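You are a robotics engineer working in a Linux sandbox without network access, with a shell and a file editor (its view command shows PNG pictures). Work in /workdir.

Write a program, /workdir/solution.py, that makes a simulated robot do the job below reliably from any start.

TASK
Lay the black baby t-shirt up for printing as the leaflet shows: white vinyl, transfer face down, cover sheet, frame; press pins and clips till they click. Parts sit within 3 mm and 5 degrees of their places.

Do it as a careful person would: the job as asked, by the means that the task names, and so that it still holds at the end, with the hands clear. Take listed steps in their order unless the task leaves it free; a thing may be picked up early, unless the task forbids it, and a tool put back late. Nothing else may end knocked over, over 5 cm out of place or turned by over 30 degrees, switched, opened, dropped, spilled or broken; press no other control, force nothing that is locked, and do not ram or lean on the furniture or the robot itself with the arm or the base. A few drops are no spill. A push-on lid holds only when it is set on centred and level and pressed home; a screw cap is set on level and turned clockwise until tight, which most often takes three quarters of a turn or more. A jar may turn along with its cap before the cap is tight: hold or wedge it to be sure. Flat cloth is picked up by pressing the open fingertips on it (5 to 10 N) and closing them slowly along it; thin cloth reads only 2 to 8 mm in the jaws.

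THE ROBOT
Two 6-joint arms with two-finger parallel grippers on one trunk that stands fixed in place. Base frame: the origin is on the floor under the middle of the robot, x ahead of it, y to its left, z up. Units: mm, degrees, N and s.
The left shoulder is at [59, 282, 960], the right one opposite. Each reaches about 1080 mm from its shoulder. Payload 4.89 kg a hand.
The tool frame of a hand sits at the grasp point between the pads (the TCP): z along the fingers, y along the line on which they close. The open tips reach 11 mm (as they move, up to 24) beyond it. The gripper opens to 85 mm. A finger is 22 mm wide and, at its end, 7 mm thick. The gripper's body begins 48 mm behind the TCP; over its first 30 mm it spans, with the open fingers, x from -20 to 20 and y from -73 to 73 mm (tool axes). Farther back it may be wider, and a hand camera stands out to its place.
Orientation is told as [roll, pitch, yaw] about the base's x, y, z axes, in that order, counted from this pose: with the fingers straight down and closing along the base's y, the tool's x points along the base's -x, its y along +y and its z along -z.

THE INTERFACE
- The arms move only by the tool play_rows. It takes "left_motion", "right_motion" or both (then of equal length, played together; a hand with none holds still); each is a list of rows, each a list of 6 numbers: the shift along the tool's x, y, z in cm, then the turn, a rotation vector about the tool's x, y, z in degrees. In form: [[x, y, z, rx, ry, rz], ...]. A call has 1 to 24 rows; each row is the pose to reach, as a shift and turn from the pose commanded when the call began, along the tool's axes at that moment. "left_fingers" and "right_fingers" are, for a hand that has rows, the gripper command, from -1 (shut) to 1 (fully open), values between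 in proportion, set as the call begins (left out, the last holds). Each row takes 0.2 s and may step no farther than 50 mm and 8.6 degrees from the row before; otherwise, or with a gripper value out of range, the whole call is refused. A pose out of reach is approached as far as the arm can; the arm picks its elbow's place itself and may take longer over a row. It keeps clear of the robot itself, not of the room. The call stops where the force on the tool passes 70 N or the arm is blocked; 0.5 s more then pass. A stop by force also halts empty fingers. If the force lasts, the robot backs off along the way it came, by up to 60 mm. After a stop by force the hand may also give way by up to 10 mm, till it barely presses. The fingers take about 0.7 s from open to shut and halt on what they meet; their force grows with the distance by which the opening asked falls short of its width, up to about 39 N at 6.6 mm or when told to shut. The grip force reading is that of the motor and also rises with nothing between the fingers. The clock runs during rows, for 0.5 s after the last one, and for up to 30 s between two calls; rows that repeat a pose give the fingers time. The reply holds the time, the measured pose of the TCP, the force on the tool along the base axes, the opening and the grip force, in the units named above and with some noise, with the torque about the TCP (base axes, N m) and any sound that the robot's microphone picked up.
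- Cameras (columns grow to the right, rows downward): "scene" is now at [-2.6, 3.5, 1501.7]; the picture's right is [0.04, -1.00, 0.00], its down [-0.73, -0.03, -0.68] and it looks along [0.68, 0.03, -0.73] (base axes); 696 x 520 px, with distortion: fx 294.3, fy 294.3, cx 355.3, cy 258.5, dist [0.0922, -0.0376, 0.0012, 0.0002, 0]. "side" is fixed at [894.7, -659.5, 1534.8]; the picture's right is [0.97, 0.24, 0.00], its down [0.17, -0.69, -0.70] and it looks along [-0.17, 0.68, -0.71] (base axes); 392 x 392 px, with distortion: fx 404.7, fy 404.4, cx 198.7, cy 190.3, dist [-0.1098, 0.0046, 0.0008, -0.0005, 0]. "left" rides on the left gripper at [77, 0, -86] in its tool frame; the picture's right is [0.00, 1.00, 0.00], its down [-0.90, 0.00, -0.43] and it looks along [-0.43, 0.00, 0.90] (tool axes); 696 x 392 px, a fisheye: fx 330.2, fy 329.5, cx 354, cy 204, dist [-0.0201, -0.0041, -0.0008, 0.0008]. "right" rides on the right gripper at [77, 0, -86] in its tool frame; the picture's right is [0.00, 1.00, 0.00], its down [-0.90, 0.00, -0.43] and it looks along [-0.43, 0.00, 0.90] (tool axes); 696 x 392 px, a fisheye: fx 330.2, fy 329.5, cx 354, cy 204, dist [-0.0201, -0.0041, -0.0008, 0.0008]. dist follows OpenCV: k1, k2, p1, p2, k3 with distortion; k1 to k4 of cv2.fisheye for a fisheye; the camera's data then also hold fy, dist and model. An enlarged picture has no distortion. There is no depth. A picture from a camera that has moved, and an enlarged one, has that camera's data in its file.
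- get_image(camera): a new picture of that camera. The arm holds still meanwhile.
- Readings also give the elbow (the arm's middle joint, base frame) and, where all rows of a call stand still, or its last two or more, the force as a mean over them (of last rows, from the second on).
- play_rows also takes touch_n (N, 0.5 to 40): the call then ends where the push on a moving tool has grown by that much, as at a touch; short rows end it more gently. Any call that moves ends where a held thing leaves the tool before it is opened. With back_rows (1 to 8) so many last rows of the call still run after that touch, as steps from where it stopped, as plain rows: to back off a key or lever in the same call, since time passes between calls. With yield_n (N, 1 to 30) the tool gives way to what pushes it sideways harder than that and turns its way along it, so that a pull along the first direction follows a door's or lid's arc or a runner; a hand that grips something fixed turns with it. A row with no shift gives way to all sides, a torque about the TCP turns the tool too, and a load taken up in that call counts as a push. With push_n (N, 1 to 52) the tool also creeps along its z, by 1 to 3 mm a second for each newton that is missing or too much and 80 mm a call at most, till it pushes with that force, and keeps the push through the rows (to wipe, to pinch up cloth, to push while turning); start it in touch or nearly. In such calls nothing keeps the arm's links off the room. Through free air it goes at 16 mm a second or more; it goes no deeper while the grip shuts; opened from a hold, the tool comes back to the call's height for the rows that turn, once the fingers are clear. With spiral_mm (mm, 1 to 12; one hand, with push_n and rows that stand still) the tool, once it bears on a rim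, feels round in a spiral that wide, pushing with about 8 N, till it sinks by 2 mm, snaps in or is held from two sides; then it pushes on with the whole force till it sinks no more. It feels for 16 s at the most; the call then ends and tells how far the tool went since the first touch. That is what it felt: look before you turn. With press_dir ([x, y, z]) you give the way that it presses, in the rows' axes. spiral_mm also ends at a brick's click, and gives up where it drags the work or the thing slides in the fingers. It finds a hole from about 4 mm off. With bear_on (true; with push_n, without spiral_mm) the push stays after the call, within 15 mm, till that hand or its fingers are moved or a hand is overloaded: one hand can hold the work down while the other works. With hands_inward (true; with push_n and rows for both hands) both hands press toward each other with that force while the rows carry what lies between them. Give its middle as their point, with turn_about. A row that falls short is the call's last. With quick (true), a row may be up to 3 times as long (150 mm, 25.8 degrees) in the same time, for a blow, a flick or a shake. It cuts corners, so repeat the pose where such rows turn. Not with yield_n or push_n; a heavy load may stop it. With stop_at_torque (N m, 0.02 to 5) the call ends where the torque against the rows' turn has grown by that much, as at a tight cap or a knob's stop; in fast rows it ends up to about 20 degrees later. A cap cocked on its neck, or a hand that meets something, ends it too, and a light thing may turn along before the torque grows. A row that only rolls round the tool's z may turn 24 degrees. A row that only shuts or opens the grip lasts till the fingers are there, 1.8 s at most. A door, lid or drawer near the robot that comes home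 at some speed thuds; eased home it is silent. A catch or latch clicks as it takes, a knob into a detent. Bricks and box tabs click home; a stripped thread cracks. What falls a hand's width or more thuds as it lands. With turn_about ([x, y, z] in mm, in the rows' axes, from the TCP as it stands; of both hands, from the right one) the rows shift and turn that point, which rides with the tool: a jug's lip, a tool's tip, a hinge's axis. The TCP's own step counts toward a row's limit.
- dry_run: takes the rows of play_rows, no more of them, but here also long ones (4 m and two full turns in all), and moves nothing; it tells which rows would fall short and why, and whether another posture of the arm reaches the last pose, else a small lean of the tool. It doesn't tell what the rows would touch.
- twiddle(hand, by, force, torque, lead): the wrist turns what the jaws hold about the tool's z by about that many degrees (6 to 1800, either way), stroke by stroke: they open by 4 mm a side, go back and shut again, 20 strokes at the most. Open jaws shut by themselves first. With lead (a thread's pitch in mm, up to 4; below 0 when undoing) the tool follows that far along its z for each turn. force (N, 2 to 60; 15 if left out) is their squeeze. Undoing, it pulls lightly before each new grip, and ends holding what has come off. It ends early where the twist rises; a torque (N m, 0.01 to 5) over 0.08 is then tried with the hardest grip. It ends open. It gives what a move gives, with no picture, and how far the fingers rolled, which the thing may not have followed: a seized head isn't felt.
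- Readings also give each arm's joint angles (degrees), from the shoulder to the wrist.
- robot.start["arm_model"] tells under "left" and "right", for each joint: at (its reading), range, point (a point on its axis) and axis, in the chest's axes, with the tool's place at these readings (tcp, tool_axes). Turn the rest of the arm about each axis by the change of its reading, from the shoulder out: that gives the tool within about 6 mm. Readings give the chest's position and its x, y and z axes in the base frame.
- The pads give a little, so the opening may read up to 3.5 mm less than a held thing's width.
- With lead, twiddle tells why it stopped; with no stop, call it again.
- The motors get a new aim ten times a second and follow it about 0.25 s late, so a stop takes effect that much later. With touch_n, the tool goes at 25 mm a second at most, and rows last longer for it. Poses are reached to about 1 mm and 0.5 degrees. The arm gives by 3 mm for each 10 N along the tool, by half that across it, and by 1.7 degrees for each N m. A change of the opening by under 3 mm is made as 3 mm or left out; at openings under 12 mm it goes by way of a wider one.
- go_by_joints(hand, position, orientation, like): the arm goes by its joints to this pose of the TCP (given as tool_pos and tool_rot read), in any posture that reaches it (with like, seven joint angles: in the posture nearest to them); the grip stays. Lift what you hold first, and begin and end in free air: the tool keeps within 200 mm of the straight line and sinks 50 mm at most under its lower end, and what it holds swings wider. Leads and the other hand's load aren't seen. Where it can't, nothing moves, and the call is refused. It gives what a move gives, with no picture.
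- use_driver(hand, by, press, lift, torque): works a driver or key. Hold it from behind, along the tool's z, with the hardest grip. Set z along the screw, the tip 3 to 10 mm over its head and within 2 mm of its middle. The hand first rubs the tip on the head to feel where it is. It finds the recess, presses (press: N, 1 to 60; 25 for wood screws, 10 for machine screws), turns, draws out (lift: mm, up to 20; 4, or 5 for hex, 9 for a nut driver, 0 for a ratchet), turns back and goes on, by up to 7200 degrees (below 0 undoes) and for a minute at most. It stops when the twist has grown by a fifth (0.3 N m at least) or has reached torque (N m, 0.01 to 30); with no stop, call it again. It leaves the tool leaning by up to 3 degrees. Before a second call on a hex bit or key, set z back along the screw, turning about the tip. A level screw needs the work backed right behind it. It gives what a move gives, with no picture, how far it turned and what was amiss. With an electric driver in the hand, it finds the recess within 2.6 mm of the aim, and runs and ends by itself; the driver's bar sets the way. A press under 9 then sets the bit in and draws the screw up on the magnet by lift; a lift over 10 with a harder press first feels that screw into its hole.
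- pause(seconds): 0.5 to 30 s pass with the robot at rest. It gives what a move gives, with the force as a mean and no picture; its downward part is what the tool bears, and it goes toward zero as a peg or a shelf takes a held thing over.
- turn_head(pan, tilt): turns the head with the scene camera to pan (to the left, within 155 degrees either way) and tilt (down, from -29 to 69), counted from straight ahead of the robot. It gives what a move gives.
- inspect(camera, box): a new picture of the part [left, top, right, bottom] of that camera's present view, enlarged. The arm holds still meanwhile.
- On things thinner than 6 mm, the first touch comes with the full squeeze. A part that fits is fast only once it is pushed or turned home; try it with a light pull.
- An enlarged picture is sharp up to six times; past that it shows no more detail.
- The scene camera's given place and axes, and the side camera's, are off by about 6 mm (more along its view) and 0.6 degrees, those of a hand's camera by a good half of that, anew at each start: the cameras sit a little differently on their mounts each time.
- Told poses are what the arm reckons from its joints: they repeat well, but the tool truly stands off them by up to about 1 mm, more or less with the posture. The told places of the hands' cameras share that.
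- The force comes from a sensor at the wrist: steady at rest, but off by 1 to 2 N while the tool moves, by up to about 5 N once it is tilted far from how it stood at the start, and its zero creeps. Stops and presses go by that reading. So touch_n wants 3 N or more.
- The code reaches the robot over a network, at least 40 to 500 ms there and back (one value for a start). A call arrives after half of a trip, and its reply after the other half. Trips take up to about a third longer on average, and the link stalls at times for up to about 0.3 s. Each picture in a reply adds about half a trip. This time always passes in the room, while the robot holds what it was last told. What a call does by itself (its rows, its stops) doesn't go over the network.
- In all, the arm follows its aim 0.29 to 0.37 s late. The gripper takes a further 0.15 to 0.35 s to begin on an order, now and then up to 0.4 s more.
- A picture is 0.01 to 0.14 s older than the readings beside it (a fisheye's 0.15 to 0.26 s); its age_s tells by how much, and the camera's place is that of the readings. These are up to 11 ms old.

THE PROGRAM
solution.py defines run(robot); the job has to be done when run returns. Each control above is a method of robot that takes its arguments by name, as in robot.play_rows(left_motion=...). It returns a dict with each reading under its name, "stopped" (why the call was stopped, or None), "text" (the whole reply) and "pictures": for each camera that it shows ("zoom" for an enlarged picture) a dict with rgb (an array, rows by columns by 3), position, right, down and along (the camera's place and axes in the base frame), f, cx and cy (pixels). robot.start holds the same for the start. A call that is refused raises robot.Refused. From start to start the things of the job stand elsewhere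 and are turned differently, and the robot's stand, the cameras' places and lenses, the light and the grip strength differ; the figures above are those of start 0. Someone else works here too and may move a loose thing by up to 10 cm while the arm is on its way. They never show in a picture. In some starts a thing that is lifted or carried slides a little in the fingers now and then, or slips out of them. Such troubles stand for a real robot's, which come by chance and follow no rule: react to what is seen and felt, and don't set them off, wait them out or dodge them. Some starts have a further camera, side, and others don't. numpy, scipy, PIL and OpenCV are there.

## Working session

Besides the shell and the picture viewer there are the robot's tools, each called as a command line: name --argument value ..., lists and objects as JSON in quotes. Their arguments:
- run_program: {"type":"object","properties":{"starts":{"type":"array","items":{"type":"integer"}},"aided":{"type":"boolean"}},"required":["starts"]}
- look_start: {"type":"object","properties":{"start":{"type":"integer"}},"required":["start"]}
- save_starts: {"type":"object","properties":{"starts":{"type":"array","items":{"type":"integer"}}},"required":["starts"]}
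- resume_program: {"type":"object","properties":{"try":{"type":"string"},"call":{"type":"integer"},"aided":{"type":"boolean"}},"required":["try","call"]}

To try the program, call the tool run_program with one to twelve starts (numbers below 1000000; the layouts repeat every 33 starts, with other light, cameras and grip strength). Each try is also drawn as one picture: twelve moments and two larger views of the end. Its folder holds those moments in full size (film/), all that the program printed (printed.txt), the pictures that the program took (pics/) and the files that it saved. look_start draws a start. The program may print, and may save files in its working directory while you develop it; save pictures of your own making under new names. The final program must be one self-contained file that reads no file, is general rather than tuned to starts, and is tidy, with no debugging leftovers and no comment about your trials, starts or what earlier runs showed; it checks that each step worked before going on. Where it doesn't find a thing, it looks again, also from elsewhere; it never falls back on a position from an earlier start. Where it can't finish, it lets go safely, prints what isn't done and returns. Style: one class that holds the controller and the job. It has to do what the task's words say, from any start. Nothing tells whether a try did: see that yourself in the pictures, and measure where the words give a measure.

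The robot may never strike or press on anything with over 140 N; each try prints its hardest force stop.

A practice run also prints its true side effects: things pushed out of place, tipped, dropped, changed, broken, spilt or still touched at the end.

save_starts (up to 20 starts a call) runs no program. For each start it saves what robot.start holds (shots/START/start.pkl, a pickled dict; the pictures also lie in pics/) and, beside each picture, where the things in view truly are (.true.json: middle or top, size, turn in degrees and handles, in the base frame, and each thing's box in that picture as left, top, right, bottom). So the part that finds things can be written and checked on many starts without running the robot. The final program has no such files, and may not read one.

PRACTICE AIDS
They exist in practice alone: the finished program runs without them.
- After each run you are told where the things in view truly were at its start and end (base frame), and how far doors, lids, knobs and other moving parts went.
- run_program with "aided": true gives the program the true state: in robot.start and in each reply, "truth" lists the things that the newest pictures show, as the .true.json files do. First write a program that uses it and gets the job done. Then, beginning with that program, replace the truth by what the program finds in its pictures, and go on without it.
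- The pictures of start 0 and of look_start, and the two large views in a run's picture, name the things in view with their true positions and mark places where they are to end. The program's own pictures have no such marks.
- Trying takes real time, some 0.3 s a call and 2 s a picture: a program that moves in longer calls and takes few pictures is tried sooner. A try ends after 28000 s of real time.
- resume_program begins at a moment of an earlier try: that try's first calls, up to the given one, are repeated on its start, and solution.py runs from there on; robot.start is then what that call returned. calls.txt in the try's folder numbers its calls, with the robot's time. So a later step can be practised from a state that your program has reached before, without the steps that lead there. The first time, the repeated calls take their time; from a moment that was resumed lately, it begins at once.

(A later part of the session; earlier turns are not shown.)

```bash
cd /workdir && cat src/60_plan.py
```

```text
    # ------------------------------------------------------------------ planning

    @classmethod
    def resting(cls, kind):
        """A thing's pose on the table, in a level frame there; a pin rests on its collar and its tip."""
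        if kind != "pin":
            return np.eye(4)
        return cls.pose((0, 0, 5.8), (0, 95.1, 0)) @ cls.pose((0, 0, -cls.PIN_LENGTH / 2))

    @classmethod
    def upright_grip(cls, floor, top, yaw, lean, aside=0.0, width=0.0):
        """The tool pose round something upright at the origin, with the fingers' lowest edge at a height."""
        height = floor + 11 * abs(np.sin(np.radians(lean)))
        along = aside - np.tan(np.radians(lean)) * max(top - height, 0) / 2
        return cls.level(0, 0, 0, yaw) @ cls.tool_pose((along, 0, height), 0, lean, opening=width)

    @classmethod
    def pin_grip(cls, station, slope, flip):
        """The tool pose across a lying pin, this far from its foot; slope > 0 leans toward its tip."""
        sine, cosine = np.sin(np.radians(slope)), np.cos(np.radians(slope))
        along = station - cls.PIN_LENGTH / 2 - 11 * cosine * np.clip(slope / 25, -1, 1)
        return cls.tool_pose((along, 0, 0.8 + 11 * abs(sine)), flip, -slope if flip else slope)

    @classmethod
    def tab_grips(cls, kind, any_way):
        """Grips on a flat part's tabs: by their faces or, if any way will do, by their edges."""
        floor = cls.FLAT[kind]["thick"] + 2.5
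        for (x, y, turn, width, gauge, top), flip, lean in itertools.product(
                cls.FLAT[kind]["tabs"], (0, 180), range(-48, 49, 8)):
            tab = cls.level(x, y, 0, turn)
            grip = tab @ cls.upright_grip(floor, top, flip, lean)
            yield abs(lean) / 4 + 2 * (x * grip[0, 0] > 0), grip, 18.0, gauge
            for aside in (0, -4, 4, -8, 8, -9.5, 9.5) if any_way and gauge > 2 else ():
                yield (8 + abs(lean) / 4 + abs(aside), tab @ cls.upright_grip(floor, top, flip + 90, lean, aside, width),
                       width + 10.0, width)

    @classmethod
    def clip_grips(cls, any_way):
        for yaw, lean, aside, floor in itertools.product(range(0, 360, 10), range(-30, 41, 10), (0, -3, 3, -6, 6),
                                                         (4, 10) if any_way else (4,)):
            if floor + 11 * abs(np.sin(np.radians(lean))) < 14:
                yield (abs(lean) / 2 + 1.5 * abs(aside) + floor - 4,
                       cls.upright_grip(floor, cls.CLIP_HEIGHT, yaw, lean, aside), 26.0, 16.0)

    @classmethod
    def pin_grips(cls, any_way):
        """Slanting grips by which a pin can be stood up or, if any way will do, also others across it or end to end."""
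        if not any_way:
            for station, slope, flip in itertools.product((31, 34, 37, 40), range(30, 61, 5), (0, 180)):
                if station - 22 * np.cos(np.radians(slope)) + 6 * np.sin(np.radians(slope)) > 18:
                    yield abs(station - 34) / 3, cls.pin_grip(station, slope, flip), 20.0, 8.0
            return
        for station, slope, flip in itertools.product(range(-6, 51, 4), range(-50, 51, 10), (0, 180)):
            ends = station - 11 * np.cos(np.radians(slope)) * (np.clip(slope / 25, -1, 1) + np.array([1, -1]))
            if 4 < station + 10 * (slope == 0) and station - 10 * (slope == 0) < 43:
                cost = abs(station - 22) / 4 + abs(slope) / 5
                yield cost, cls.pin_grip(station, slope, flip), 22.0, 13.0
                if (ends[0] > 18 and slope > -15) or (ends[1] < 9.5 and slope < 15):
                    yield cost + 3, cls.pin_grip(station, slope, flip), 13.0, 8.0
        for station, roll, flip in itertools.product((-6, -2), (-15, 15), (0, 180)):
            tips = (station - cls.PIN_LENGTH / 2, 3.3 * np.tan(np.radians(-roll if flip else roll)), 4.4)
            yield 18, cls.tool_pose(tips, flip, 0, roll), 13.0, 8.0
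        for skew, aside, lean, flip in itertools.product(range(-20, 21, 4), range(-9, 10), (0, -5, 5), (90, 270)):
            worst = abs(aside) + cls.PIN_LENGTH / 2 * abs(np.sin(np.radians(skew)))
            if worst < 10:
                yield (10 + abs(skew) / 3 + worst ** 2 / 8 + abs(lean),
                       cls.upright_grip(0.8, 0, flip + skew, lean, aside, cls.PIN_LENGTH), 58.0, cls.PIN_LENGTH)

    @classmethod
    @functools.cache
    def grips(cls, kind, any_way):
        """Grips on a resting thing, without a hand, the best first: those by which it can be laid or, if asked, any."""
        found = {"pin": cls.pin_grips, "clip": cls.clip_grips}.get(kind, functools.partial(cls.tab_grips, kind))(any_way)
        back = np.linalg.inv(cls.resting(kind))
        return sorted((cls.Hold(cost, None, back @ grip, opening, width) for cost, grip, opening, width in found),
                      key=lambda hold: hold.cost)

    def lifts(self, name, out=(0, 0, 0)):
        """The shifts of the hand as it comes down to a resting thing and as it lifts it."""
        heights = (0, 20, self.HOVER, self.HOVER + 30 * (name in self.FLAT))
        shifts = {(0, 0, height) for height in heights[:3]} | {(*out[:2], height) for height in heights}
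        return sorted(shifts, key=lambda shift: shift[2])

    def ease(self, hand, tools, opening, clutter, shifts):
        """A cost for how tight a hand finds these poses, each shifted in all these ways; infinite if too tight."""
        costs = np.full(len(tools), np.inf)
        spare = self.reach(hand, tools)
        index = np.flatnonzero(spare > 6)
        gap = np.full(len(index), 100.0)
        for shift in shifts:
            if len(index):
                gap = np.minimum(gap, self.room(hand, tools[index] + self.pose(shift) - np.eye(4), opening, clutter))
                index, gap = index[gap > self.margin], gap[gap > self.margin]
        costs[index] = 20 / gap + np.maximum(50 - spare[index], 0) / 8
        return costs

    def holds(self, name, grips, pose, clutter, shifts):
        """Holds that either hand can take with these grips on a thing at a pose, the best first."""
        found = []
        for hand in self.HANDS:
            count = len(found)
            for first in range(0, len(grips), 120):
                for opening in {grip.opening for grip in grips[first:first + 120]}:
                    group = [grip._replace(hand=hand) for grip in grips[first:first + 120] if grip.opening == opening]
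                    costs = self.ease(hand, pose @ np.array([hold.grip for hold in group]), opening, clutter, shifts)
                    found += [hold._replace(cost=hold.cost + cost + self.distrust(name, hold))
                              for hold, cost in zip(group, costs) if cost < np.inf]
                if sum(hold.cost < group[-1].cost + 5 for hold in found[count:]) > 25:
                    break
        return sorted(found, key=lambda hold: hold.cost)

    def distrust(self, name, hold):
        """A cost for the holds like this one that have gone wrong on a thing."""
        return 8.0 * sum(other == name and failed.hand == hold.hand and np.abs(failed.grip - hold.grip)[:3, :3].max() < 0.3
                         for other, failed in self.failed)

    def varied(self, holds, count):
        """The best few of the holds for each hand, none much like another."""
        chosen = {hand: [] for hand in self.HANDS}
        for hold in holds:
            others = chosen[hold.hand]
            if len(others) < count and all(np.abs(hold.grip - other.grip)[:3, :3].max() > 0.2 for other in others):
                others.append(hold)
        return sum(chosen.values(), [])

    def best_holds(self, holds, poses, clutter, shifts):
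        """For each of a thing's poses, the least cost of one of the holds there, and which it is."""
        costs = np.array([hold.cost + self.ease(hold.hand, poses @ hold.grip, hold.opening, clutter, shifts)
                          for hold in holds])
        return costs.min(0), costs.argmin(0)

    def reach_costs(self, holds, poses):
        """The same by the arms' reach alone."""
        spare = np.array([self.reach(hold.hand, poses @ hold.grip) for hold in holds])
        costs = np.where(spare > 6, np.maximum(60 - spare, 0) / 6, np.inf) + [[hold.cost] for hold in holds]
        return costs.min(0)

    def places(self, name):
        """The poses in which a part may end."""
        kind, platen = self.kind(name), self.things["platen"]
        if kind in self.FLAT:
            turns = (0, 180) if kind == "frame" else (0,)
            return np.array([platen @ self.level(0, 0, self.FLAT[kind]["seat"], turn) for turn in turns])
        spots, height = (self.PIN_HOLES, -self.PIN_STUB) if kind == "pin" else (self.POSTS, self.CLIP_SEAT)
        taken = [self.things[other][:2, 3] for other in self.laid if self.kind(other) == kind]
        return np.array([platen @ self.level(x, y, height, turn) for x, y in spots for turn in range(0, 360, 15)
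                         if all(np.linalg.norm(self.apply(platen, (x, y, 0))[:2] - other) > 20 for other in taken)])

    def lay_with(self, name, hold, clutter):
        """The hold with the cost of laying the part by it added, and the place that is easiest."""
        goals = self.places(name)
        tools = goals @ hold.grip
        costs = self.ease(hold.hand, tools, hold.opening, clutter, self.lifts(name))
        costs += np.degrees(np.arccos(np.clip(-tools[:, 2, 2], -1, 1))) / 20
        return hold._replace(cost=hold.cost + costs.min()), goals[costs.argmin()]

    def way_out(self, name, pose, clutter):
        """The level shift that draws a resting thing clear of what overhangs it at the platen, or None."""
        balls = self.carried(pose[None], self.filling(name, 5.0))[0]
        platen = self.things["platen"]
        overhang = np.vstack([self.shape("platen", platen)[:1]] + [self.shape(part, self.things[part]) for part in self.laid])
        overhang[:, 14] = 200
        if self.gaps(balls, overhang).min() > 3 or balls[:, 2].max() > platen[2, 3] + 12:
            return np.zeros(3)
        others = np.vstack([self.furniture, clutter[self.gaps(np.c_[clutter[:, 9:12], 0 * clutter[:, 0]], overhang) > 0]])
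        least = min(self.gaps(balls + (0, 0, 2.5, 0), others).min() - 0.5, 1.5)
        ways = [np.array([np.cos(angle), np.sin(angle), 0, 0]) for angle in np.radians(np.arange(0, 360, 15))]
        for distance in range(2, 70, 2):
            ways = [way for way in ways if self.gaps(balls + distance * way + (0, 0, 2.5, 0), others).min() > least]
            gaps = [self.gaps(balls + distance * way, overhang).min() for way in ways]
            if ways and max(gaps) > 4:
                return distance * ways[np.argmax(gaps)][:3]
        return None

    def plan_lay(self, name, pose, clutter):
        """Moves straight to the part's place, the best first."""
        out = self.way_out(name, pose, clutter)
        holds = [] if out is None else self.holds(name, self.grips(self.kind(name), False), pose, clutter, self.lifts(name, out))
        options = [self.lay_with(name, hold, clutter) for hold in (self.varied(holds, 6) if "clip" in name else holds[:40])]
        return [self.Move("lay", hold, goal, out) for hold, goal in sorted(options, key=lambda option: option[0].cost)
                if hold.cost < np.inf]

    def free_space(self, name, clutter, keep_clear=None):
        """A function that tells how far a resting thing, at each of many poses, is from all else on the table."""
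        step, half = 3.0, np.array(self.TABLE_HALF)
        grid = np.dstack(np.meshgrid(*[np.arange(-h, h + step, step) for h in half], [0.4], indexing="ij"))
        points = self.apply(self.table, grid)
        free = self.gaps(np.dstack([points, np.zeros(points.shape[:2])]), np.vstack([self.furniture, clutter]))
        free = np.minimum(free, (half - np.abs(grid[..., :2])).min(2))
        if keep_clear is not None:
            free = np.minimum(free, cKDTree(keep_clear[:, :2]).query(points[..., :2])[0] - 15)
        balls = self.filling(name, 12.0)
        balls = balls[np.unique(self.apply(self.resting(self.kind(name)), balls[:, :3])[:, :2].round(), axis=0,
                                return_index=True)[1]]

        def clearance(poses):
            at = self.carried(np.linalg.inv(self.table) @ poses, balls)
            cells = np.clip(np.round((at[..., :2] + half) / step).astype(int), 0, np.subtract(free.shape, 1))
            return (free[cells[..., 0], cells[..., 1]] - at[..., 3]).min(1)
        return clearance

    def plan_shift(self, name, pose, clutter, keep_clear=None):
        """Moves to a free spot on the table from which the part can be laid, the best first."""
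        out = self.way_out(name, pose, clutter)
        holds = [] if out is None else self.holds(name, self.grips(self.kind(name), True), pose, clutter, self.lifts(name, out))
        return [self.Move("shift", hold, spot, out)
                for hold, spot in self.spots(name, pose, self.varied(holds, 8), clutter, keep_clear)]

    def spots(self, name, pose, holds, clutter, keep_clear=None):
        """Pairs of one of the holds and a free spot where it can set the part down, the best first."""
        kind = self.kind(name)
        onward = self.varied([grip._replace(hand=hand) for grip in self.grips(kind, False) for hand in self.HANDS],
                             4 if kind == "clip" else 30) if holds else []
        if keep_clear is None:
            onward = [self.lay_with(name, hold, clutter)[0] for hold in onward]
            onward = [hold for hold in onward if hold.cost < np.inf]
        if not onward:
            return []
        clearance = self.free_space(name, clutter, keep_clear)
        step, least = (12, 7) if kind in self.FLAT else (25, 16)
        places = np.array(list(itertools.product(*[np.arange(50 - h, h - 49, step) for h in self.TABLE_HALF])))
        spots, costs = [], []
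        for yaw in range(0, 360, 15):
            poses = np.tile(self.level(0, 0, 0, yaw), (len(places), 1, 1))
            poses[:, :2, 3] = places
            poses = self.table @ poses @ self.resting(kind)
            free = clearance(poses)
            spots.append(poses[free > least])
            costs.append(20 * least / np.minimum(free[free > least], 3.5 * least))
        spots = np.concatenate(spots)
        if not len(spots):
            return []
        costs = np.concatenate(costs) + np.linalg.norm(spots[:, :3, 3] - pose[:3, 3], axis=1) / 60
        guess = costs + self.reach_costs(holds, spots) + self.reach_costs(onward, spots)
        order = np.argsort(guess)[:min(np.isfinite(guess).sum(), 1500)]
        options = []
        for first in range(0, len(order), 60):
            index = order[first:first + 60]
            there, which = self.best_holds(holds, spots[index], clutter, self.lifts(name))
            index, which, there = index[there < np.inf], which[there < np.inf], there[there < np.inf]
            if len(index):
                totals = costs[index] + there + self.best_holds(onward, spots[index], clutter, self.lifts(name))[0]
                options += [option for option in zip(totals, which, index) if option[0] < np.inf]
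            if len(options) > 10:
                break
        return [(holds[which], spots[index]) for _, which, index in sorted(options)]

    @classmethod
    @functools.cache
    def presses(cls):
        """Ways to set the fingertips on the shirt's cloth, for dragging it."""
        x0, x1, y0, y1, _, top = cls.CLOTH
        found = []
        for x, y, yaw, lean, opening in itertools.product(
                np.linspace(x0 + 14, x1 - 14, 5), np.linspace(y0 + 14, y1 - 14, 5), range(0, 360, 15),
                range(-48, 49, 12), (0.0, 44.0)):
            grip = cls.level(x, y, 0, yaw) @ cls.upright_grip(top, 0, 0, lean, width=opening)
            tips = cls.apply(cls.level(x, y, 0, yaw), [(0, -opening / 2, 0), (0, opening / 2, 0)])[:, :2]
            if np.all((tips > (x0 + 12, y0 + 12)) & (tips < (x1 - 12, y1 - 12))):
                off_centre = np.hypot(x - (x0 + x1) / 2, y - (y0 + y1) / 2)
                found.append(cls.Hold(abs(lean) / 8 + off_centre / 8 + 5 * (opening == 0), None, grip, opening, 0.0))
        return sorted(found, key=lambda hold: hold.cost)

    def plan_drag(self, name, pose, clutter):
        """Straight drags of the shirt under the fingertips to where it can be gripped, the best first."""
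        if name != "shirt":
            return []
        clearance = self.free_space(name, clutter)
        start = clearance(pose[None])[0]
        lengths, shifts = np.arange(10.0, 300, 10), []
        for heading in np.radians(np.arange(0, 360, 5)):
            way = np.outer(lengths, (np.cos(heading), np.sin(heading), 0))
            free = clearance(np.array([self.shifted(pose, shift) for shift in way]))
            fine = np.cumprod(free >= np.minimum(start - 2.5 + lengths / 30, 8)).astype(bool)
            shifts += [(length / 25 + 40 / np.clip(free[:i + 1], 2, 20).mean(), shift)
                       for i, (length, shift) in enumerate(zip(lengths[fine], way[fine]))]
        if not shifts:
            return []
        goals = np.array([self.shifted(pose, shift) for _, shift in shifts])
        grips = self.varied([grip._replace(hand=hand) for grip in self.grips(name, True) for hand in self.HANDS], 40)
        costs = np.array([cost for cost, _ in shifts])
        guess = costs + self.reach_costs(grips, goals)
        order = np.argsort(guess)[:min(np.isfinite(guess).sum(), 200)]
        if not len(order):
            return []
        totals = costs[order] + self.best_holds(grips, goals[order], clutter, self.lifts(name))[0]
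        presses = self.holds(name, self.presses(), pose, np.vstack([clutter, self.shape(name, pose)[-1:]]), self.lifts(name)[:3])
        moves = []
        for index in order[np.argsort(totals)[:min(np.isfinite(totals).sum(), 10)]]:
            shift = shifts[index][1] * min(1.0, self.DRAG_STEP / np.linalg.norm(shifts[index][1]))
            way = [shift / 2, shift, shift + (0, 0, self.HOVER)]
            moves += [self.Move("drag", press, self.shifted(pose, shift), np.zeros(3)) for press in self.varied(presses, 12)
                      if self.ease(press.hand, (pose @ press.grip)[None], press.opening, clutter, way)[0] < np.inf]
            if len(moves) > 5:
                return sorted(moves, key=lambda move: move.hold.cost)
        return moves

    def swept(self, name, pose, move):
        """Balls that fill the room that a move takes up near the table."""
        poses = [self.shifted(pose, share * move.out) for share in np.linspace(0, 1, 12)] + [move.goal]
        tools = np.array([pose, poses[-2], move.goal]) @ move.hold.grip
        balls = np.vstack([self.carried(np.array(poses), self.filling(name)).reshape(-1, 4),
                           self.carried(tools, self.gripper(move.hold.opening)).reshape(-1, 4)])
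        return balls[balls[:, 2] - balls[:, 3] < self.table[2, 3] + 30]

    def carry_height(self, name, goal):
        """How far over its goal a carried thing arrives."""
        if name in self.FLAT:
            return self.table[2, 3] + self.lifts(name)[-1][2] - goal[2, 3]
        return self.HOVER + 10 * (goal[2, 2] > 0.5)

    def passable(self, name, moves):
        """The first of the moves for which there are free ways to the thing and on with it, or None."""
        pose = self.things[name]
        for move in moves[:3] + moves[3::4][:5]:
            hand, grip, opening = move.hold[1:4]
            if self.route(hand, self.tool(hand), self.raised(pose @ grip, self.HOVER), opening) is None:
                continue
            lifted = self.shifted(pose @ grip, self.lifts(name, move.out)[-1])
            over = self.raised(move.goal @ grip, self.carry_height(name, move.goal))
            load = self.load(name, np.linalg.inv(grip))
            if move.how == "drag" or self.route(hand, lifted, over, move.hold.width, load, (name,)) is not None:
                return move
        return None

    def next_move(self, name):
        """What to move next, and how, to get a part laid: the part itself or a pin or clip in its way."""
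        pose = self.things[name]
        small = [other for other in self.things
                 if self.kind(other) in self.ROUND and other != name and other not in self.laid]
        for margin, planners in itertools.product(self.MARGINS, ((self.plan_lay, self.plan_shift), (self.plan_drag,))):
            self.margin = margin
            for planner in planners:
                move = self.passable(name, planner(name, pose, self.clutter(name)))
                if move:
                    return name, move
            for planner in planners if small else ():
                for move in planner(name, pose, self.clutter(name, *small))[:1]:
                    swept = self.swept(name, pose, move)
                    gaps = {other: self.gaps(swept, self.shape(other, self.things[other])).min() for other in small}
                    for other in sorted((other for other in small if gaps[other] < 18), key=gaps.get):
                        aside = self.passable(other, self.plan_shift(other, self.things[other], self.clutter(other), swept))
                        if aside:
                            return other, aside
        return name, None

    def hemmed_in(self):
        """The loose clips that no hand could take once the flat parts lie on the platen."""
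        stack = [self.shape(name, self.places(name)[0]) for name in self.FLAT]
        stack = np.vstack(stack + [self.shape("platen", self.things["platen"])])
        clips = [name for name in self.things if self.kind(name) == "clip" and name not in self.laid]
        return [name for name in clips
                if not any(hold.cost < 30 for hold in self.holds(name, self.grips("clip", False), self.things[name],
                                                                 stack, self.lifts(name)))]
```

```bash
cd /workdir && cat src/70_skills.py; cat devlib.py d3.py; cat t8.py; cat d5.py d6.py
```

```text
    # ------------------------------------------------------------------ measuring a part

    def corners(self, name, pose, margin):
        """Points round a thing, for a picture to take in."""
        signs = np.array(list(itertools.product((-1, 1), repeat=3)))
        return np.vstack([(signs * (row[12:15] + [margin, margin, 0])) @ row[:9].reshape(3, 3).T + row[9:12]
                          for row in self.shape(name, pose)])

    def loose(self, kind=None):
        """The parts that are still to be laid: all, or those of one kind."""
        return [name for name in self.PARTS if name not in self.laid and kind in (None, self.kind(name))]

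    def restock(self):
        """Looks the table over, from other places if need be, till every loose part is found."""
        views = []
        for _ in range(3):
            views = self.survey(views) + views
            missing = self.take_stock(views)
            self.say("stock", missing, {n: self.middle(n, p)[:2].round().tolist() for n, p in self.things.items() if n not in self.laid})
            if not missing:
                return

    def locate(self, name):
        """Measures a loose part from close by."""
        kind, views = self.kind(name), []
        near = self.middle(name, self.things[name])
        span = 115 if kind in self.FLAT else 40
        for _ in range(3):
            views.append(self.look(self.patch(self.level(*near), (-span, span, -span, span)),
                                   distance=260.0 if kind in self.FLAT else 220.0, unlike=views))
            if kind in self.FLAT:
                pose = self.spot_flat(name, views[-1:], near)
            else:
                found = self.spot_small(kind, views[-1], (name,), near, span)
                pose = max(found, key=lambda item: item[0])[1] if found else None
            if pose is not None and (kind != "pin" or self.collar_seen(views[-1], pose) > 1.5):
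                self.things[name] = pose
                self.spy(name)
                return
        raise self.Astray(f"the {name} is not where it was")

    def borne_out(self, view, name, pose, screens):
        """The share of a flat part's edges that a picture bears out, along its less certain axis."""
        own, pixels, normals, strength = self.trace(view, name, pose, 1.5, screens)
        at, depth = self.project(view, self.apply(pose, own))
        agree = (np.abs(np.sum((at - pixels) * normals, axis=1)) * depth / view["f"] < 0.7) & (strength > 0.3)
        moved = [np.abs(np.sum((self.project(view, self.apply(pose, own + axis))[0] - at) * normals, axis=1))
                 for axis in np.eye(3)[:2]]
        return min(agree[group].sum() / max(group.sum(), 10) for group in (moved[0] > moved[1], moved[0] <= moved[1]))

    def remeasure(self, name, hand):
        """Measures a resting part with the hand that is over it."""
        kind, pose, screens = self.kind(name), self.things[name], self.screens(name)
        view = self.picture(hand, self.corners(name, pose, 8))
        if kind == "pin":
            pose, share = self.fit_pin(view, pose, screens)
        elif kind == "clip":
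            pose, share = self.fit([view], name, pose, [3, 3, 0.3, 0.02, 0.02, 0.02], (3.5, 2, 1.2, 1), screens)
        else:
            pose = self.fit([view], name, pose, [3, 3, 0.7, 0.05, 0.05, 1.5], (3.5, 2, 1.2, 1), screens)[0]
            share = self.borne_out(view, name, pose, screens)
        self.say("remeasure", name, round(share, 2), self.twist(np.linalg.inv(self.things[name]) @ pose))
        if share < 0.22:
            raise self.Setback(f"the {name} is not where it was")
        self.things[name] = pose

    def check_hold(self, view=None):
        """Measures how a held flat part sits in the fingers."""
        name, hand = self.held["name"], self.held["hand"]
        pose = self.tool(hand) @ self.held["pose"]
        view = view or self.picture(hand, self.corners(name, pose, 8))
        self.spy()
        if name not in self.FLAT:
            return
        pose, share = self.fit([view], name, pose, [2, 0.2, 2, 3, 3, 1], (7, 4, 2, 1.2, 1))
        self.say("hold", round(share, 2), self.twist(np.linalg.inv(self.tool(hand) @ self.held["pose"]) @ pose))
        if share < 0.3:
            raise self.Setback(f"the {name} is not in the fingers as it should be")
        self.held["pose"] = np.linalg.inv(self.tool(hand)) @ pose

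    def sight_platen(self, hand, view, screens):
        """The platen's pose as one picture shows it."""
        pose, share = self.fit([view], "platen", self.platen[hand], [1, 1, 0.5, 0.02, 0.02, 0.3], (2.5, 1.5, 1), screens)
        self.say("platen", round(share, 2), self.twist(np.linalg.inv(self.platen[hand]) @ pose))
        return pose if share > 0.4 else self.platen[hand]

    # ------------------------------------------------------------------ taking and carrying

    def come_over(self, name, hold):
        """Brings a hand down to just over its hold on a resting thing; returns that hold's pose."""
        self.travel(hold.hand, self.raised(self.things[name] @ hold.grip, self.HOVER), hold.opening)
        self.remeasure(name, hold.hand)
        tool = self.things[name] @ hold.grip
        self.line(hold.hand, self.raised(tool, 26))
        self.settle(hold.hand, self.raised(tool, 26))
        return tool

    def pick(self, name, move):
        """Grips a resting part and lifts it."""
        hold, hand, kind = move.hold, move.hold.hand, self.kind(name)
        tool = self.come_over(name, hold)
        pose = self.things[name]
        slack = (self.tip_reach(hold.opening) - self.tip_reach(hold.width)) * tool[2, 2]
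        touched = self.feel(hand, self.raised(tool, -3.5 - slack if kind == "pin" else 0.0))
        self.say("down", touched is not None, self.tool(hand)[:3, 3] - tool[:3, 3], self.force(hand))
        if touched and self.tool(hand)[2, 3] > tool[2, 3] + 2.5:
            raise self.Setback(f"the fingers met something over the {name}")
        if kind == "pin":
            pose = self.raised(pose, self.tool(hand)[2, 3] - tool[2, 3] + 0.8 + slack)
            if slack > 1:
                self.rows(hand, [self.raised(self.tool(hand), slack + 0.5)] * 2)
        self.set_fingers(hand, hold.width - 5 if hold.width > 40 else 0.0)
        self.say("width", self.state[hand + "_width"], self.state[hand + "_grip_force"], self.force(hand))
        held = np.linalg.inv(self.tool(hand)) @ pose
        held[1, 3] = np.linalg.inv(hold.grip)[1, 3]
        if not self.gripping(hold):
            self.set_fingers(hand, hold.opening)
            raise self.Setback(f"the fingers missed the {name}")
        self.held = dict(name=name, hand=hand, pose=held, hold=hold, origin=self.shifted(self.things.pop(name), move.out))
        start = self.tool(hand)
        if np.any(move.out):
            self.line(hand, self.raised(start, 3), step=2.0)
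            self.line(hand, self.shifted(start, move.out + (0, 0, 3)), step=3.0)
        start = self.shifted(start, move.out)
        self.line(hand, self.raised(start, 14), step=4.0)
        self.line(hand, self.raised(start, self.lifts(name)[-1][2]))
        self.say("lifted", self.opening(hand), self.force(hand), self.state[hand + "_wrist_torque"])
        self.check_hold()

    def gripping(self, hold):
        """Whether the fingers' opening fits a hold."""
        return max(0.35 * hold.width, hold.width - 7) < self.opening(hold.hand) < hold.width + 3

    def carry_pose(self, pose):
        """The tool pose that puts the held part at a pose."""
        return pose @ np.linalg.inv(self.held["pose"])

    def let_go(self):
        """Opens the fingers and lifts the hand off."""
        held, self.held = self.held, None
        hand = held["hand"]
        self.things[held["name"]] = self.tool(hand) @ held["pose"]
        self.set_fingers(hand, held["hold"].opening)
        self.rise(hand, self.HOVER)

    def set_down(self, goal, check=True):
        """Puts the held thing on the table."""
        name, hand = self.held["name"], self.held["hand"]
        self.travel(hand, self.raised(self.carry_pose(goal), self.carry_height(name, goal)))
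        if check:
            self.check_hold()
        tool = self.carry_pose(goal)
        self.line(hand, self.raised(tool, 24))
        self.feel(hand, self.raised(tool, -4))
        self.say("set down", self.tool(hand)[:3, 3] - tool[:3, 3])
        self.let_go()
        self.things[name] = goal

    def drag(self, name, move):
        """Presses the fingertips on a thing and draws it along the table."""
        hand, shift = move.hold.hand, move.goal[:3, 3] - self.things[name][:3, 3]
        tool = self.come_over(name, move.hold)
        zero = self.force(hand)[2]
        if not self.feel(hand, self.raised(tool, -5)) or self.tool(hand)[2, 3] > tool[2, 3] + 3:
            raise self.Setback(f"the fingertips did not land on the {name}")
        for _ in range(6):
            missing = 10 - (self.force(hand)[2] - zero)
            if missing < 2:
                break
            self.rows(hand, [self.raised(self.tool(hand), -0.3 * missing)] * 2)
        self.say("drag", self.tool(hand)[2, 3] - tool[2, 3], self.force(hand))
        self.line(hand, self.shifted(self.tool(hand), shift), step=4.0)
        self.say("dragged", self.force(hand))
        self.things[name] = self.shifted(self.things[name], shift)
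        self.rise(hand, self.HOVER)

    # ------------------------------------------------------------------ laying and pressing home

    def aim_flat(self, place, height):
        """Measures the held flat part and the platen in one picture; returns the tool pose for a height over a place."""
        name, hand = self.held["name"], self.held["hand"]
        pose = self.tool(hand) @ self.held["pose"]
        view = self.picture(hand, np.vstack([self.corners(name, pose, 5), self.corners("platen", self.platen[hand], 0)]))
        self.check_hold(view)
        platen = self.sight_platen(hand, view, np.vstack([self.clutter("platen"), self.shape(name, pose)]))
        return self.carry_pose(self.raised(platen @ place, height))

    def lay_flat(self, goal):
        """Lowers the held flat part to its place on the platen."""
        name, hand = self.held["name"], self.held["hand"]
        place = np.linalg.inv(self.things["platen"]) @ goal
        entry = self.PIN_TOP + 4 - place[2, 3]
        self.travel(hand, self.carry_pose(self.raised(self.platen[hand] @ place, self.carry_height(name, goal))))
        if name == "pad":
            # Squeezed, the pad's near edge stands out farther than its corner marks allow.
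            entry, place = 9.0, place @ self.level(0, -2.2, 0)
        self.line(hand, self.aim_flat(place, entry + 8), step=6.0)
        tool = self.aim_flat(place, 0.0)
        self.line(hand, self.raised(tool, entry), step=6.0)
        self.settle(hand, self.raised(tool, entry), 0.4)
        self.feel(hand, self.raised(tool, -6), 4.0, 1.2)
        for _ in range(4):
            self.say("laid", self.twist(np.linalg.inv(self.platen[hand] @ place) @ self.tool(hand) @ self.held["pose"]), self.force(hand))
            if self.tool(hand)[2, 3] < tool[2, 3] + 4.5:
                break
            if not self.wiggle(hand, self.raised(tool, -6), 8.0):
                self.feel(hand, self.raised(tool, -6), 4.0, 1.2)
        else:
            self.rise(hand, 58 - self.tool(hand)[2, 3] + tool[2, 3] - place[2, 3])
            raise self.Setback(f"the {name} does not go down")
        self.let_go()
        goal = self.platen[hand] @ np.linalg.inv(self.things["platen"]) @ goal
        views = [self.picture(hand, self.corners(name, goal, 8))]
        views.append(self.look(self.corners(name, goal, 8), (hand,), 220.0, views))
        for some in (views[:1], views):  # dev
            pose, share = self.fit(some, name, goal, [2, 2, 3, 2, 2, 1], (4, 2, 1.2, 1))
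            self.say("rests", round(share, 2), self.twist(np.linalg.inv(goal) @ pose))
        self.things[name] = goal
        self.spy(name)

    def press(self, hand, floor, rim):
        """Presses down ever harder till a click is heard, or till it bears hard above the rim's height."""
        zero, self.heard = self.force(hand)[2], ""
        self.feel(hand, self.raised(self.tool(hand), floor - self.tool(hand)[2, 3]), 4.0, 1.0)
        log = []  # dev
        for _ in range(24):
            push = self.force(hand)[2] - zero
            log.append(f"{push:.0f}@{self.tool(hand)[2, 3] - floor - 2:.1f}")  # dev
            if self.clicked() or push > 50 or (push > 20 and self.tool(hand)[2, 3] > rim):
                break
            self.rows(hand, [self.raised(self.tool(hand), -depth) for depth in (1.0, 2.0, 2.0)])
        self.say("   push", *log)
        return self.clicked()

    def clicked(self):
        return re.search(r"heard:.*(snap|click)", self.heard) is not None

    def push_home(self, goal):
        """Sets the held pin into its hole or the held clip onto its post and presses till it clicks."""
        name, hand = self.held["name"], self.held["hand"]
        entry = self.PIN_STUB if self.kind(name) == "pin" else self.POST_TOP - self.CLIP_SEAT
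        place = self.platen[hand] @ np.linalg.inv(self.things["platen"]) @ goal
        self.travel(hand, self.raised(self.carry_pose(place), self.carry_height(name, goal)))
        self.check_hold()
        tool = self.carry_pose(place)
        for aside in self.SEARCH:
            over = self.shifted(tool, (*aside, entry + 3))
            self.line(hand, over)
            self.settle(hand, over, 0.4)
            self.picture(hand, self.corners(name, self.raised(place, entry), 14))  # dev
            self.spy()
            clicked = self.press(hand, tool[2, 3] - 2, tool[2, 3] + entry - 2.5)
            if clicked or self.tool(hand)[2, 3] < tool[2, 3] + entry - 2.5:
                break
            self.line(hand, over)
        else:
            self.rise(hand, self.HOVER - entry)
            raise self.Setback(f"the {name} does not find its place")
        self.say("pushed", clicked, self.twist(np.linalg.inv(place) @ self.tool(hand) @ self.held["pose"]), self.opening(hand))
        self.ease_off(hand)
        self.let_go()
        self.things[name] = goal
        self.picture(hand, self.corners(name, place, 14))  # dev
        self.spy(name)
        if not clicked and not self.press_on_top(name):
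            raise self.Astray(f"the {name} did not click")

    def press_on_top(self, name):
        """Presses a pin or clip that stands in its place home with the shut fingertips."""
        top = self.ROUND[self.kind(name)][-1][0]
        tips = [self.Hold(0.0, None, self.level(0, 0, 0, yaw) @ self.tool_pose((0, 3.7, top), 0), 0.0, 0.0)
                for yaw in range(0, 360, 20)]
        for hold in self.holds(name, tips, self.things[name], self.clutter(name), self.lifts(name))[:1]:
            tool = self.platen[hold.hand] @ np.linalg.inv(self.things["platen"]) @ self.things[name] @ hold.grip
            self.travel(hold.hand, self.raised(tool, self.HOVER), 0.0)
            self.line(hold.hand, self.raised(tool, 14))
            self.settle(hold.hand, self.raised(tool, 14))
            clicked = self.press(hold.hand, tool[2, 3] - 2, np.inf)
            self.rise(hold.hand, self.HOVER)
            return clicked
        return False

    def ease_off(self, hand, left=3.0):
        """Takes back a downward push."""
        for _ in range(6):
            push = self.force(hand)[2] - left
            if push < 1:
                return
            self.rows(hand, [self.raised(self.tool(hand), 0.3 * push)] * 2)

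    # ------------------------------------------------------------------ the job

    def choose(self, kind):
        """Of the loose parts of a kind, the one that is easiest to lay."""
        names = [name for name in self.loose(kind) if name in self.things]
        if not names:
            raise self.Astray(f"the {self.loose(kind)[0]} was not found")
        return min(names, key=lambda name: min([move.hold.cost for move in self.plan_lay(
            name, self.things[name], self.clutter(name))], default=np.inf)) if len(names) > 1 else names[0]

    def carry_out(self, name, move):
        """Makes a planned move, and notes its hold if it goes wrong."""
        self.say("MOVE", name, move.how, move.hold.hand, "lean", np.degrees(np.arcsin((self.things[name] @ move.hold.grip)[2, 0])).round(), "w", move.hold.width, "out", move.out, "from", self.show(self.things[name]), "goal", self.show(move.goal))
        try:
            if move.how == "drag":
                self.drag(name, move)
                return
            self.pick(name, move)
            if move.how == "shift":
                self.set_down(move.goal)
                return
            (self.lay_flat if name in self.FLAT else self.push_home)(move.goal)
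            self.laid.append(name)
        except self.Setback:
            self.failed.append((name, move.hold))
            raise

    def advance(self, kind):
        """Makes one move toward laying a part of a kind, or keeps a clip from being hemmed in by it."""
        for name in self.hemmed_in() if kind in ("pad", "shirt") else ():
            self.locate(name)
            move = self.passable(name, self.plan_shift(name, self.things[name], self.clutter(name)))
            if move:
                self.carry_out(name, move)
                return
        name = self.choose(kind)
        self.locate(name)
        thing, move = self.next_move(name)
        if thing != name:
            self.locate(thing)
            thing, move = self.next_move(name)
        if move is None:
            raise self.Astray(f"no way was found to take the {name}")
        self.carry_out(thing, move)

    def clear_hands(self):
        """Puts back whatever is held and lifts both hands clear of the table."""
        if self.held:
            try:
                self.set_down(self.held["origin"], check=False)
            except self.Setback:
                if self.held:
                    self.feel(self.held["hand"], self.raised(self.tool(self.held["hand"]), -150), step=4.0)
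                    self.let_go()
        for hand in self.HANDS:
            low = self.table[2, 3] + 95 - self.tool(hand)[2, 3]
            if low > 0:
                self.rise(hand, low)

    def lay_up(self):
        """Lays all parts in their order."""
        setbacks, look_over = collections.Counter(), len(self.things) < 2
        for _ in range(90):
            if not self.loose():
                return
            self.checkpoint(look_over)
            try:
                if look_over:
                    self.restock()
                    look_over = False
                    continue
                self.advance(self.kind(self.loose()[0]))
            except self.Setback as setback:
                self.say("SETBACK", setback)
                self.clear_hands()
                look_over = isinstance(setback, self.Astray)
                setbacks[len(self.laid)] += 1
                if setbacks[len(self.laid)] > 6:
                    raise

import pickle, time, traceback
np.set_printoptions(suppress=True, precision=2, linewidth=250)
CK=None; STOP=None
class Dev(LayUp):
    def __init__(self, robot):
        if 'left' not in robot.start.get('pictures',{}) or 'right' not in robot.start['pictures']:
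            robot.start['pictures']={h:dict(f=330.2,cx=354,cy=204) for h in self.HANDS}
        super().__init__(robot); self.cks={}; self.log=[]; self.truth=[]; self.ncall=0; self.t0=time.time()
        plain=robot.inspect
        def inspect(**k):
            r=plain(**k); self.truth=r.get('truth') or []; return r
        robot.inspect=inspect
    def say(self,*a): print(f"[{self.ncall} t={self.state['time']:.0f}]",*a,flush=True,file=open('log.txt','a'))
    def note(self, r):
        self.ncall+=1
        known=('time','left_','right_','chest','head pan','left joints','right joints','hardest press')
        extra=[l for l in r['text'].split('\n') if not l.startswith(known) and 'changed by as much as was asked' not in l]
        super().note(r)
        if extra: self.say('   >>',' | '.join(extra)[:300], self.state['left_width'], self.state['right_width'])
        return r
    def enlarged(self, camera, box):
        keep={}
        def grab(rgb): keep['rgb']=rgb; return LayUp.tones(rgb)
        self.tones=grab
        v=super().enlarged(camera, box); self.ncall+=1
        v['n']=self.ncall; v['jpg']=cv2.imencode('.png',keep['rgb'])[1]
        self.log.append({**{k:x for k,x in v.items() if k not in('tones','fingers')},'tag':[f.name for f in traceback.extract_stack()][-6:-1],'things':dict(self.things),'laid':list(self.laid),'held':{k:(tuple(x) if k=='hold' else x) for k,x in self.held.items()} if self.held else None,
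            'tool':None if camera=='scene' else self.tool(camera),'opening':None if camera=='scene' else self.opening(camera),'lens_error':dict(self.lens_error),'truth':self.truth})
        return v
    def dump(self):
        pickle.dump(dict(views=self.log,lens_error=self.lens_error,platen=self.platen,table=self.table,wood=self.wood,things=self.things,laid=self.laid,cks=self.cks),open('log.pkl','wb'))
    def centre(self,name,pose):
        k=self.kind(name)
        if k in self.ROUND: return self.middle(name,pose)
        o={'pad':24.5,'shirt':28.5,'frame':0}.get(k,-10)
        return self.apply(pose,(0,o,max(t[5] for t in self.FLAT[k]['tabs'])/2))
    def spy(self,name=None):
        pose=self.things[name] if name else self.tool(self.held['hand'])@self.held['pose']
        name=name or self.held['name']; c=self.centre(name,pose)
        ts=[t for t in self.truth if self.NM.get(t['name'])==self.kind(name)]
        if ts:
            t=min(ts,key=lambda t:np.linalg.norm(t['centre']-c))
            self.say('      true-model',name,(t['centre']-c).round(1),'tilt',t['tilt'],round(self.tilt_of(pose)),'yaw',t['yaw'],round(self.yaw_of(pose)))
    def show(self,T): return np.r_[T[:3,3],self.yaw_of(T),self.tilt_of(T)].round()
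    NM={'silicone pad':'pad','black baby t-shirt':'shirt','white vinyl sheet':'vinyl','sunrise transfer card':'transfer','brown cover sheet':'cover','hold-down frame':'frame','pin block':'block','register pin':'pin','push clip':'clip'}
    KEYS=('lenses','lens_error','wood','platen','things','laid')
    def checkpoint(self,tag):
        import copy
        tag=f'c{len(self.cks)}'
        if STOP and STOP(self): raise SystemExit
        self.cks[tag]=(self.state['time'],copy.deepcopy({k:getattr(self,k) for k in self.KEYS})); self.say('==',tag,len(self.laid))
    def restore(self,blob):
        import base64
        for k,v in pickle.loads(base64.b64decode(blob)).items(): setattr(self,k,v)
        self.set_platen(self.things['platen'])
def run(robot):
    J=Dev(robot)
    try:
        if CK: J.restore(CK)
        else: J.find_workplace()
        J.lay_up()
        for h in J.HANDS: J.park(h)
    except SystemExit: pass
    except Exception as e:
        J.say(traceback.format_exc()); print('ERR',repr(e))
    finally:
        J.dump(); print('laid',len(J.laid),'cpu',round(time.process_time()),'wall',round(time.time()-J.t0))
from off import *
import sys,time,itertools
NM={'silicone pad':'pad','black baby t-shirt':'shirt','white vinyl sheet':'vinyl','sunrise transfer card':'transfer','brown cover sheet':'cover','hold-down frame':'frame','pin block':'block','register pin':'pin','push clip':'clip'}
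def centre(J,name,pose):
    k=J.kind(name)
    if k in J.ROUND: return J.middle(name,pose)
    return J.apply(pose,(0,{'pad':24.5,'shirt':28.5,'frame':0}.get(k,-10),max(t[5] for t in J.FLAT[k]['tabs'])/2))
def cases(runs):
    for r in runs:
        J,V=load(r,lambda v:'drop' in v); J.say=lambda *a:print('     ',*a); J.show=lambda p:show(p).round()
        for name,g in itertools.groupby([v for v in V if 'drop' in v],key=lambda v:v['drop'][0]):
            g=list(g); J.things=dict(g[0]['things']); yield r,J,name,g
if __name__=='__main__':
  for r,J,name,g in cases([f'030_start{s}' for s in (69,72,75,77)]):
    t=time.time(); near=g[0]['drop'][1][:3,3]; J.things[name]=g[0]['drop'][1]
    p=J.seek_flat(name,g[:2],near); tr=[x for v in g for x in v['truth'] if NM.get(x['name'])==name][0]
    print(r,name,None if p is None else ((tr['centre']-centre(J,name,p)).round(1),tr['tilt'],round(J.tilt_of(p)),tr['yaw'],round(J.yaw_of(p))),round(time.time()-t,1))
def run(robot):
    J=Dev(robot)
    try:
        J.restore(CK)
        for name,lean,spot,h in (('clip 1',55,(-100,200),6),('clip 2',55,(20,-150),50),('clip 3',0,None,25),('clip 4',55,None,25)):
            J.locate(name); m=J.passable(name,J.plan_lay(name,J.things[name],J.clutter(name))); J.pick(name,m); hand=m.hold.hand
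            at=J.apply(J.table,(*spot,0)) if spot else J.apply(J.things['platen'],(-40 if lean else 30,10,25))
            Ts=np.array([J.tool_pose(at+(0,0,8+h),y,lean) for y in range(0,360,15)])
            T=J.raised(Ts[np.argmax(np.minimum(np.minimum(J.room(hand,Ts,26.,J.clutter()),20),J.reach(hand,Ts)/3))],50)
            J.travel(hand,T); J.line(hand,J.raised(T,-50)); J.held=None; J.set_fingers(hand,40); J.rise(hand,70)
            views=[]
            for k in range(4):
                views.append(J.look(J.patch(J.level(*at),(-50,50,-50,50)),distance=220.,unlike=views))
                J.say(name,[(t['centre'],t['tilt'],t['yaw']) for t in J.truth if 'clip' in t['name']])
    except Exception as e:
        J.say(traceback.format_exc()); print('ERR',repr(e))
    finally:
        J.dump()
def run(robot):
    J=Dev(robot); seed=int(abs(robot.start['left_tool_pos'][0]*10+robot.start['right_tool_pos'][1]*10)); rng=np.random.default_rng(seed)
    try:
        J.find_workplace(); J.restock()
        names=list(NAMES); rng.shuffle(names); spoilt=set()
        for name in names:
            if name not in J.things or name in spoilt: continue
            try:
                J.locate(name); pose=J.things[name]; cl=J.clutter(name); flat=name in J.FLAT
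                out=J.way_out(name,pose,cl)
                if out is None: continue
                holds=J.holds(name,J.grips(J.kind(name),False if flat else True),pose,cl,J.lifts(name,out))
                m=J.passable(name,[J.Move('shift',h,pose,out) for h in holds[:12]])
                if not m: continue
                J.pick(name,m); hand=m.hold.hand; load=J.load(name,J.held['pose'])
                for k in range(200):
                    if flat:
                        to=J.things['platen'][:2,3]-pose[:2,3]
                        xy=pose[:2,3]+(to*rng.uniform(.2,1.) if rng.random()<.6 else 0)+rng.normal(size=2)*35
                        P=J.level(*xy,J.table[2,3]+80,J.yaw_of(pose)+rng.normal()*25)
                    else:
                        on=rng.choice(['platen','platen','platen','pad','shirt','vinyl','transfer','cover','frame'] if 'pin' in name else ['platen','shirt','vinyl','transfer','cover','frame'])
                        if on not in J.things: continue
                        at=J.apply(J.things[on],(rng.uniform(-70,70),rng.uniform(-45,70),rng.uniform(30,50)))
                        P=J.level(*at,rng.uniform(0,360))@J.pose(turn=(0,rng.uniform(-50,50),0))@J.level(0,0,0,rng.choice([0,90]))@J.resting(J.kind(name))
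                    T=J.carry_pose(P); rel=J.apply(np.linalg.inv(J.table),J.middle(name,P))
                    if abs(rel[0])<230 and abs(rel[1])<280 and T[2,2]<-0.6 and J.room(hand,[T],m.hold.opening,cl,load)[0]>4 and J.reach(hand,[T])[0]>15 and J.route(hand,J.tool(hand),T,m.hold.width,load) is not None: break
                else: J.clear_hands(); continue
                J.travel(hand,T); J.held=None; J.set_fingers(hand,m.hold.opening); J.rise(hand,45)
                near=J.middle(name,P); near[2]=J.table[2,3]+10; views=[]; span=140 if flat else 80
                for k in range(3):
                    views.append(J.look(J.patch(J.level(*near),(-span,span,-span,span)),distance=280. if flat else 230.,unlike=views))
                    J.log[-1]['drop']=(name,P)
                ts=[t for t in J.truth if J.NM.get(t['name'])==J.kind(name)]
                if ts:
                    t=min(ts,key=lambda t:np.linalg.norm(t['centre']-near)); J.say('DROP',name,near.round(),t['centre'],t['yaw'],t['tilt'])
                    c=np.array(t['centre'])
                    J.things[name]=J.level(*c,t['yaw'])@J.level(*-J.centre(name,np.eye(4))) if flat else J.level(*c,t['yaw'])@J.level(0,0,-7)@J.resting(J.kind(name))
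                    balls=J.carried(J.things[name][None],J.filling(name))[0]; balls[:,2]=J.table[2,3]+1
                    if flat: spoilt|={n for n in J.FLAT if n in J.things and J.gaps(balls,J.shape(n,J.things[n])).min()<0}
            except J.Setback as e:
                J.say('SETBACK',e); J.clear_hands()
    except Exception as e:
        J.say(traceback.format_exc()); print('ERR',repr(e))
    finally:
        J.dump()
```

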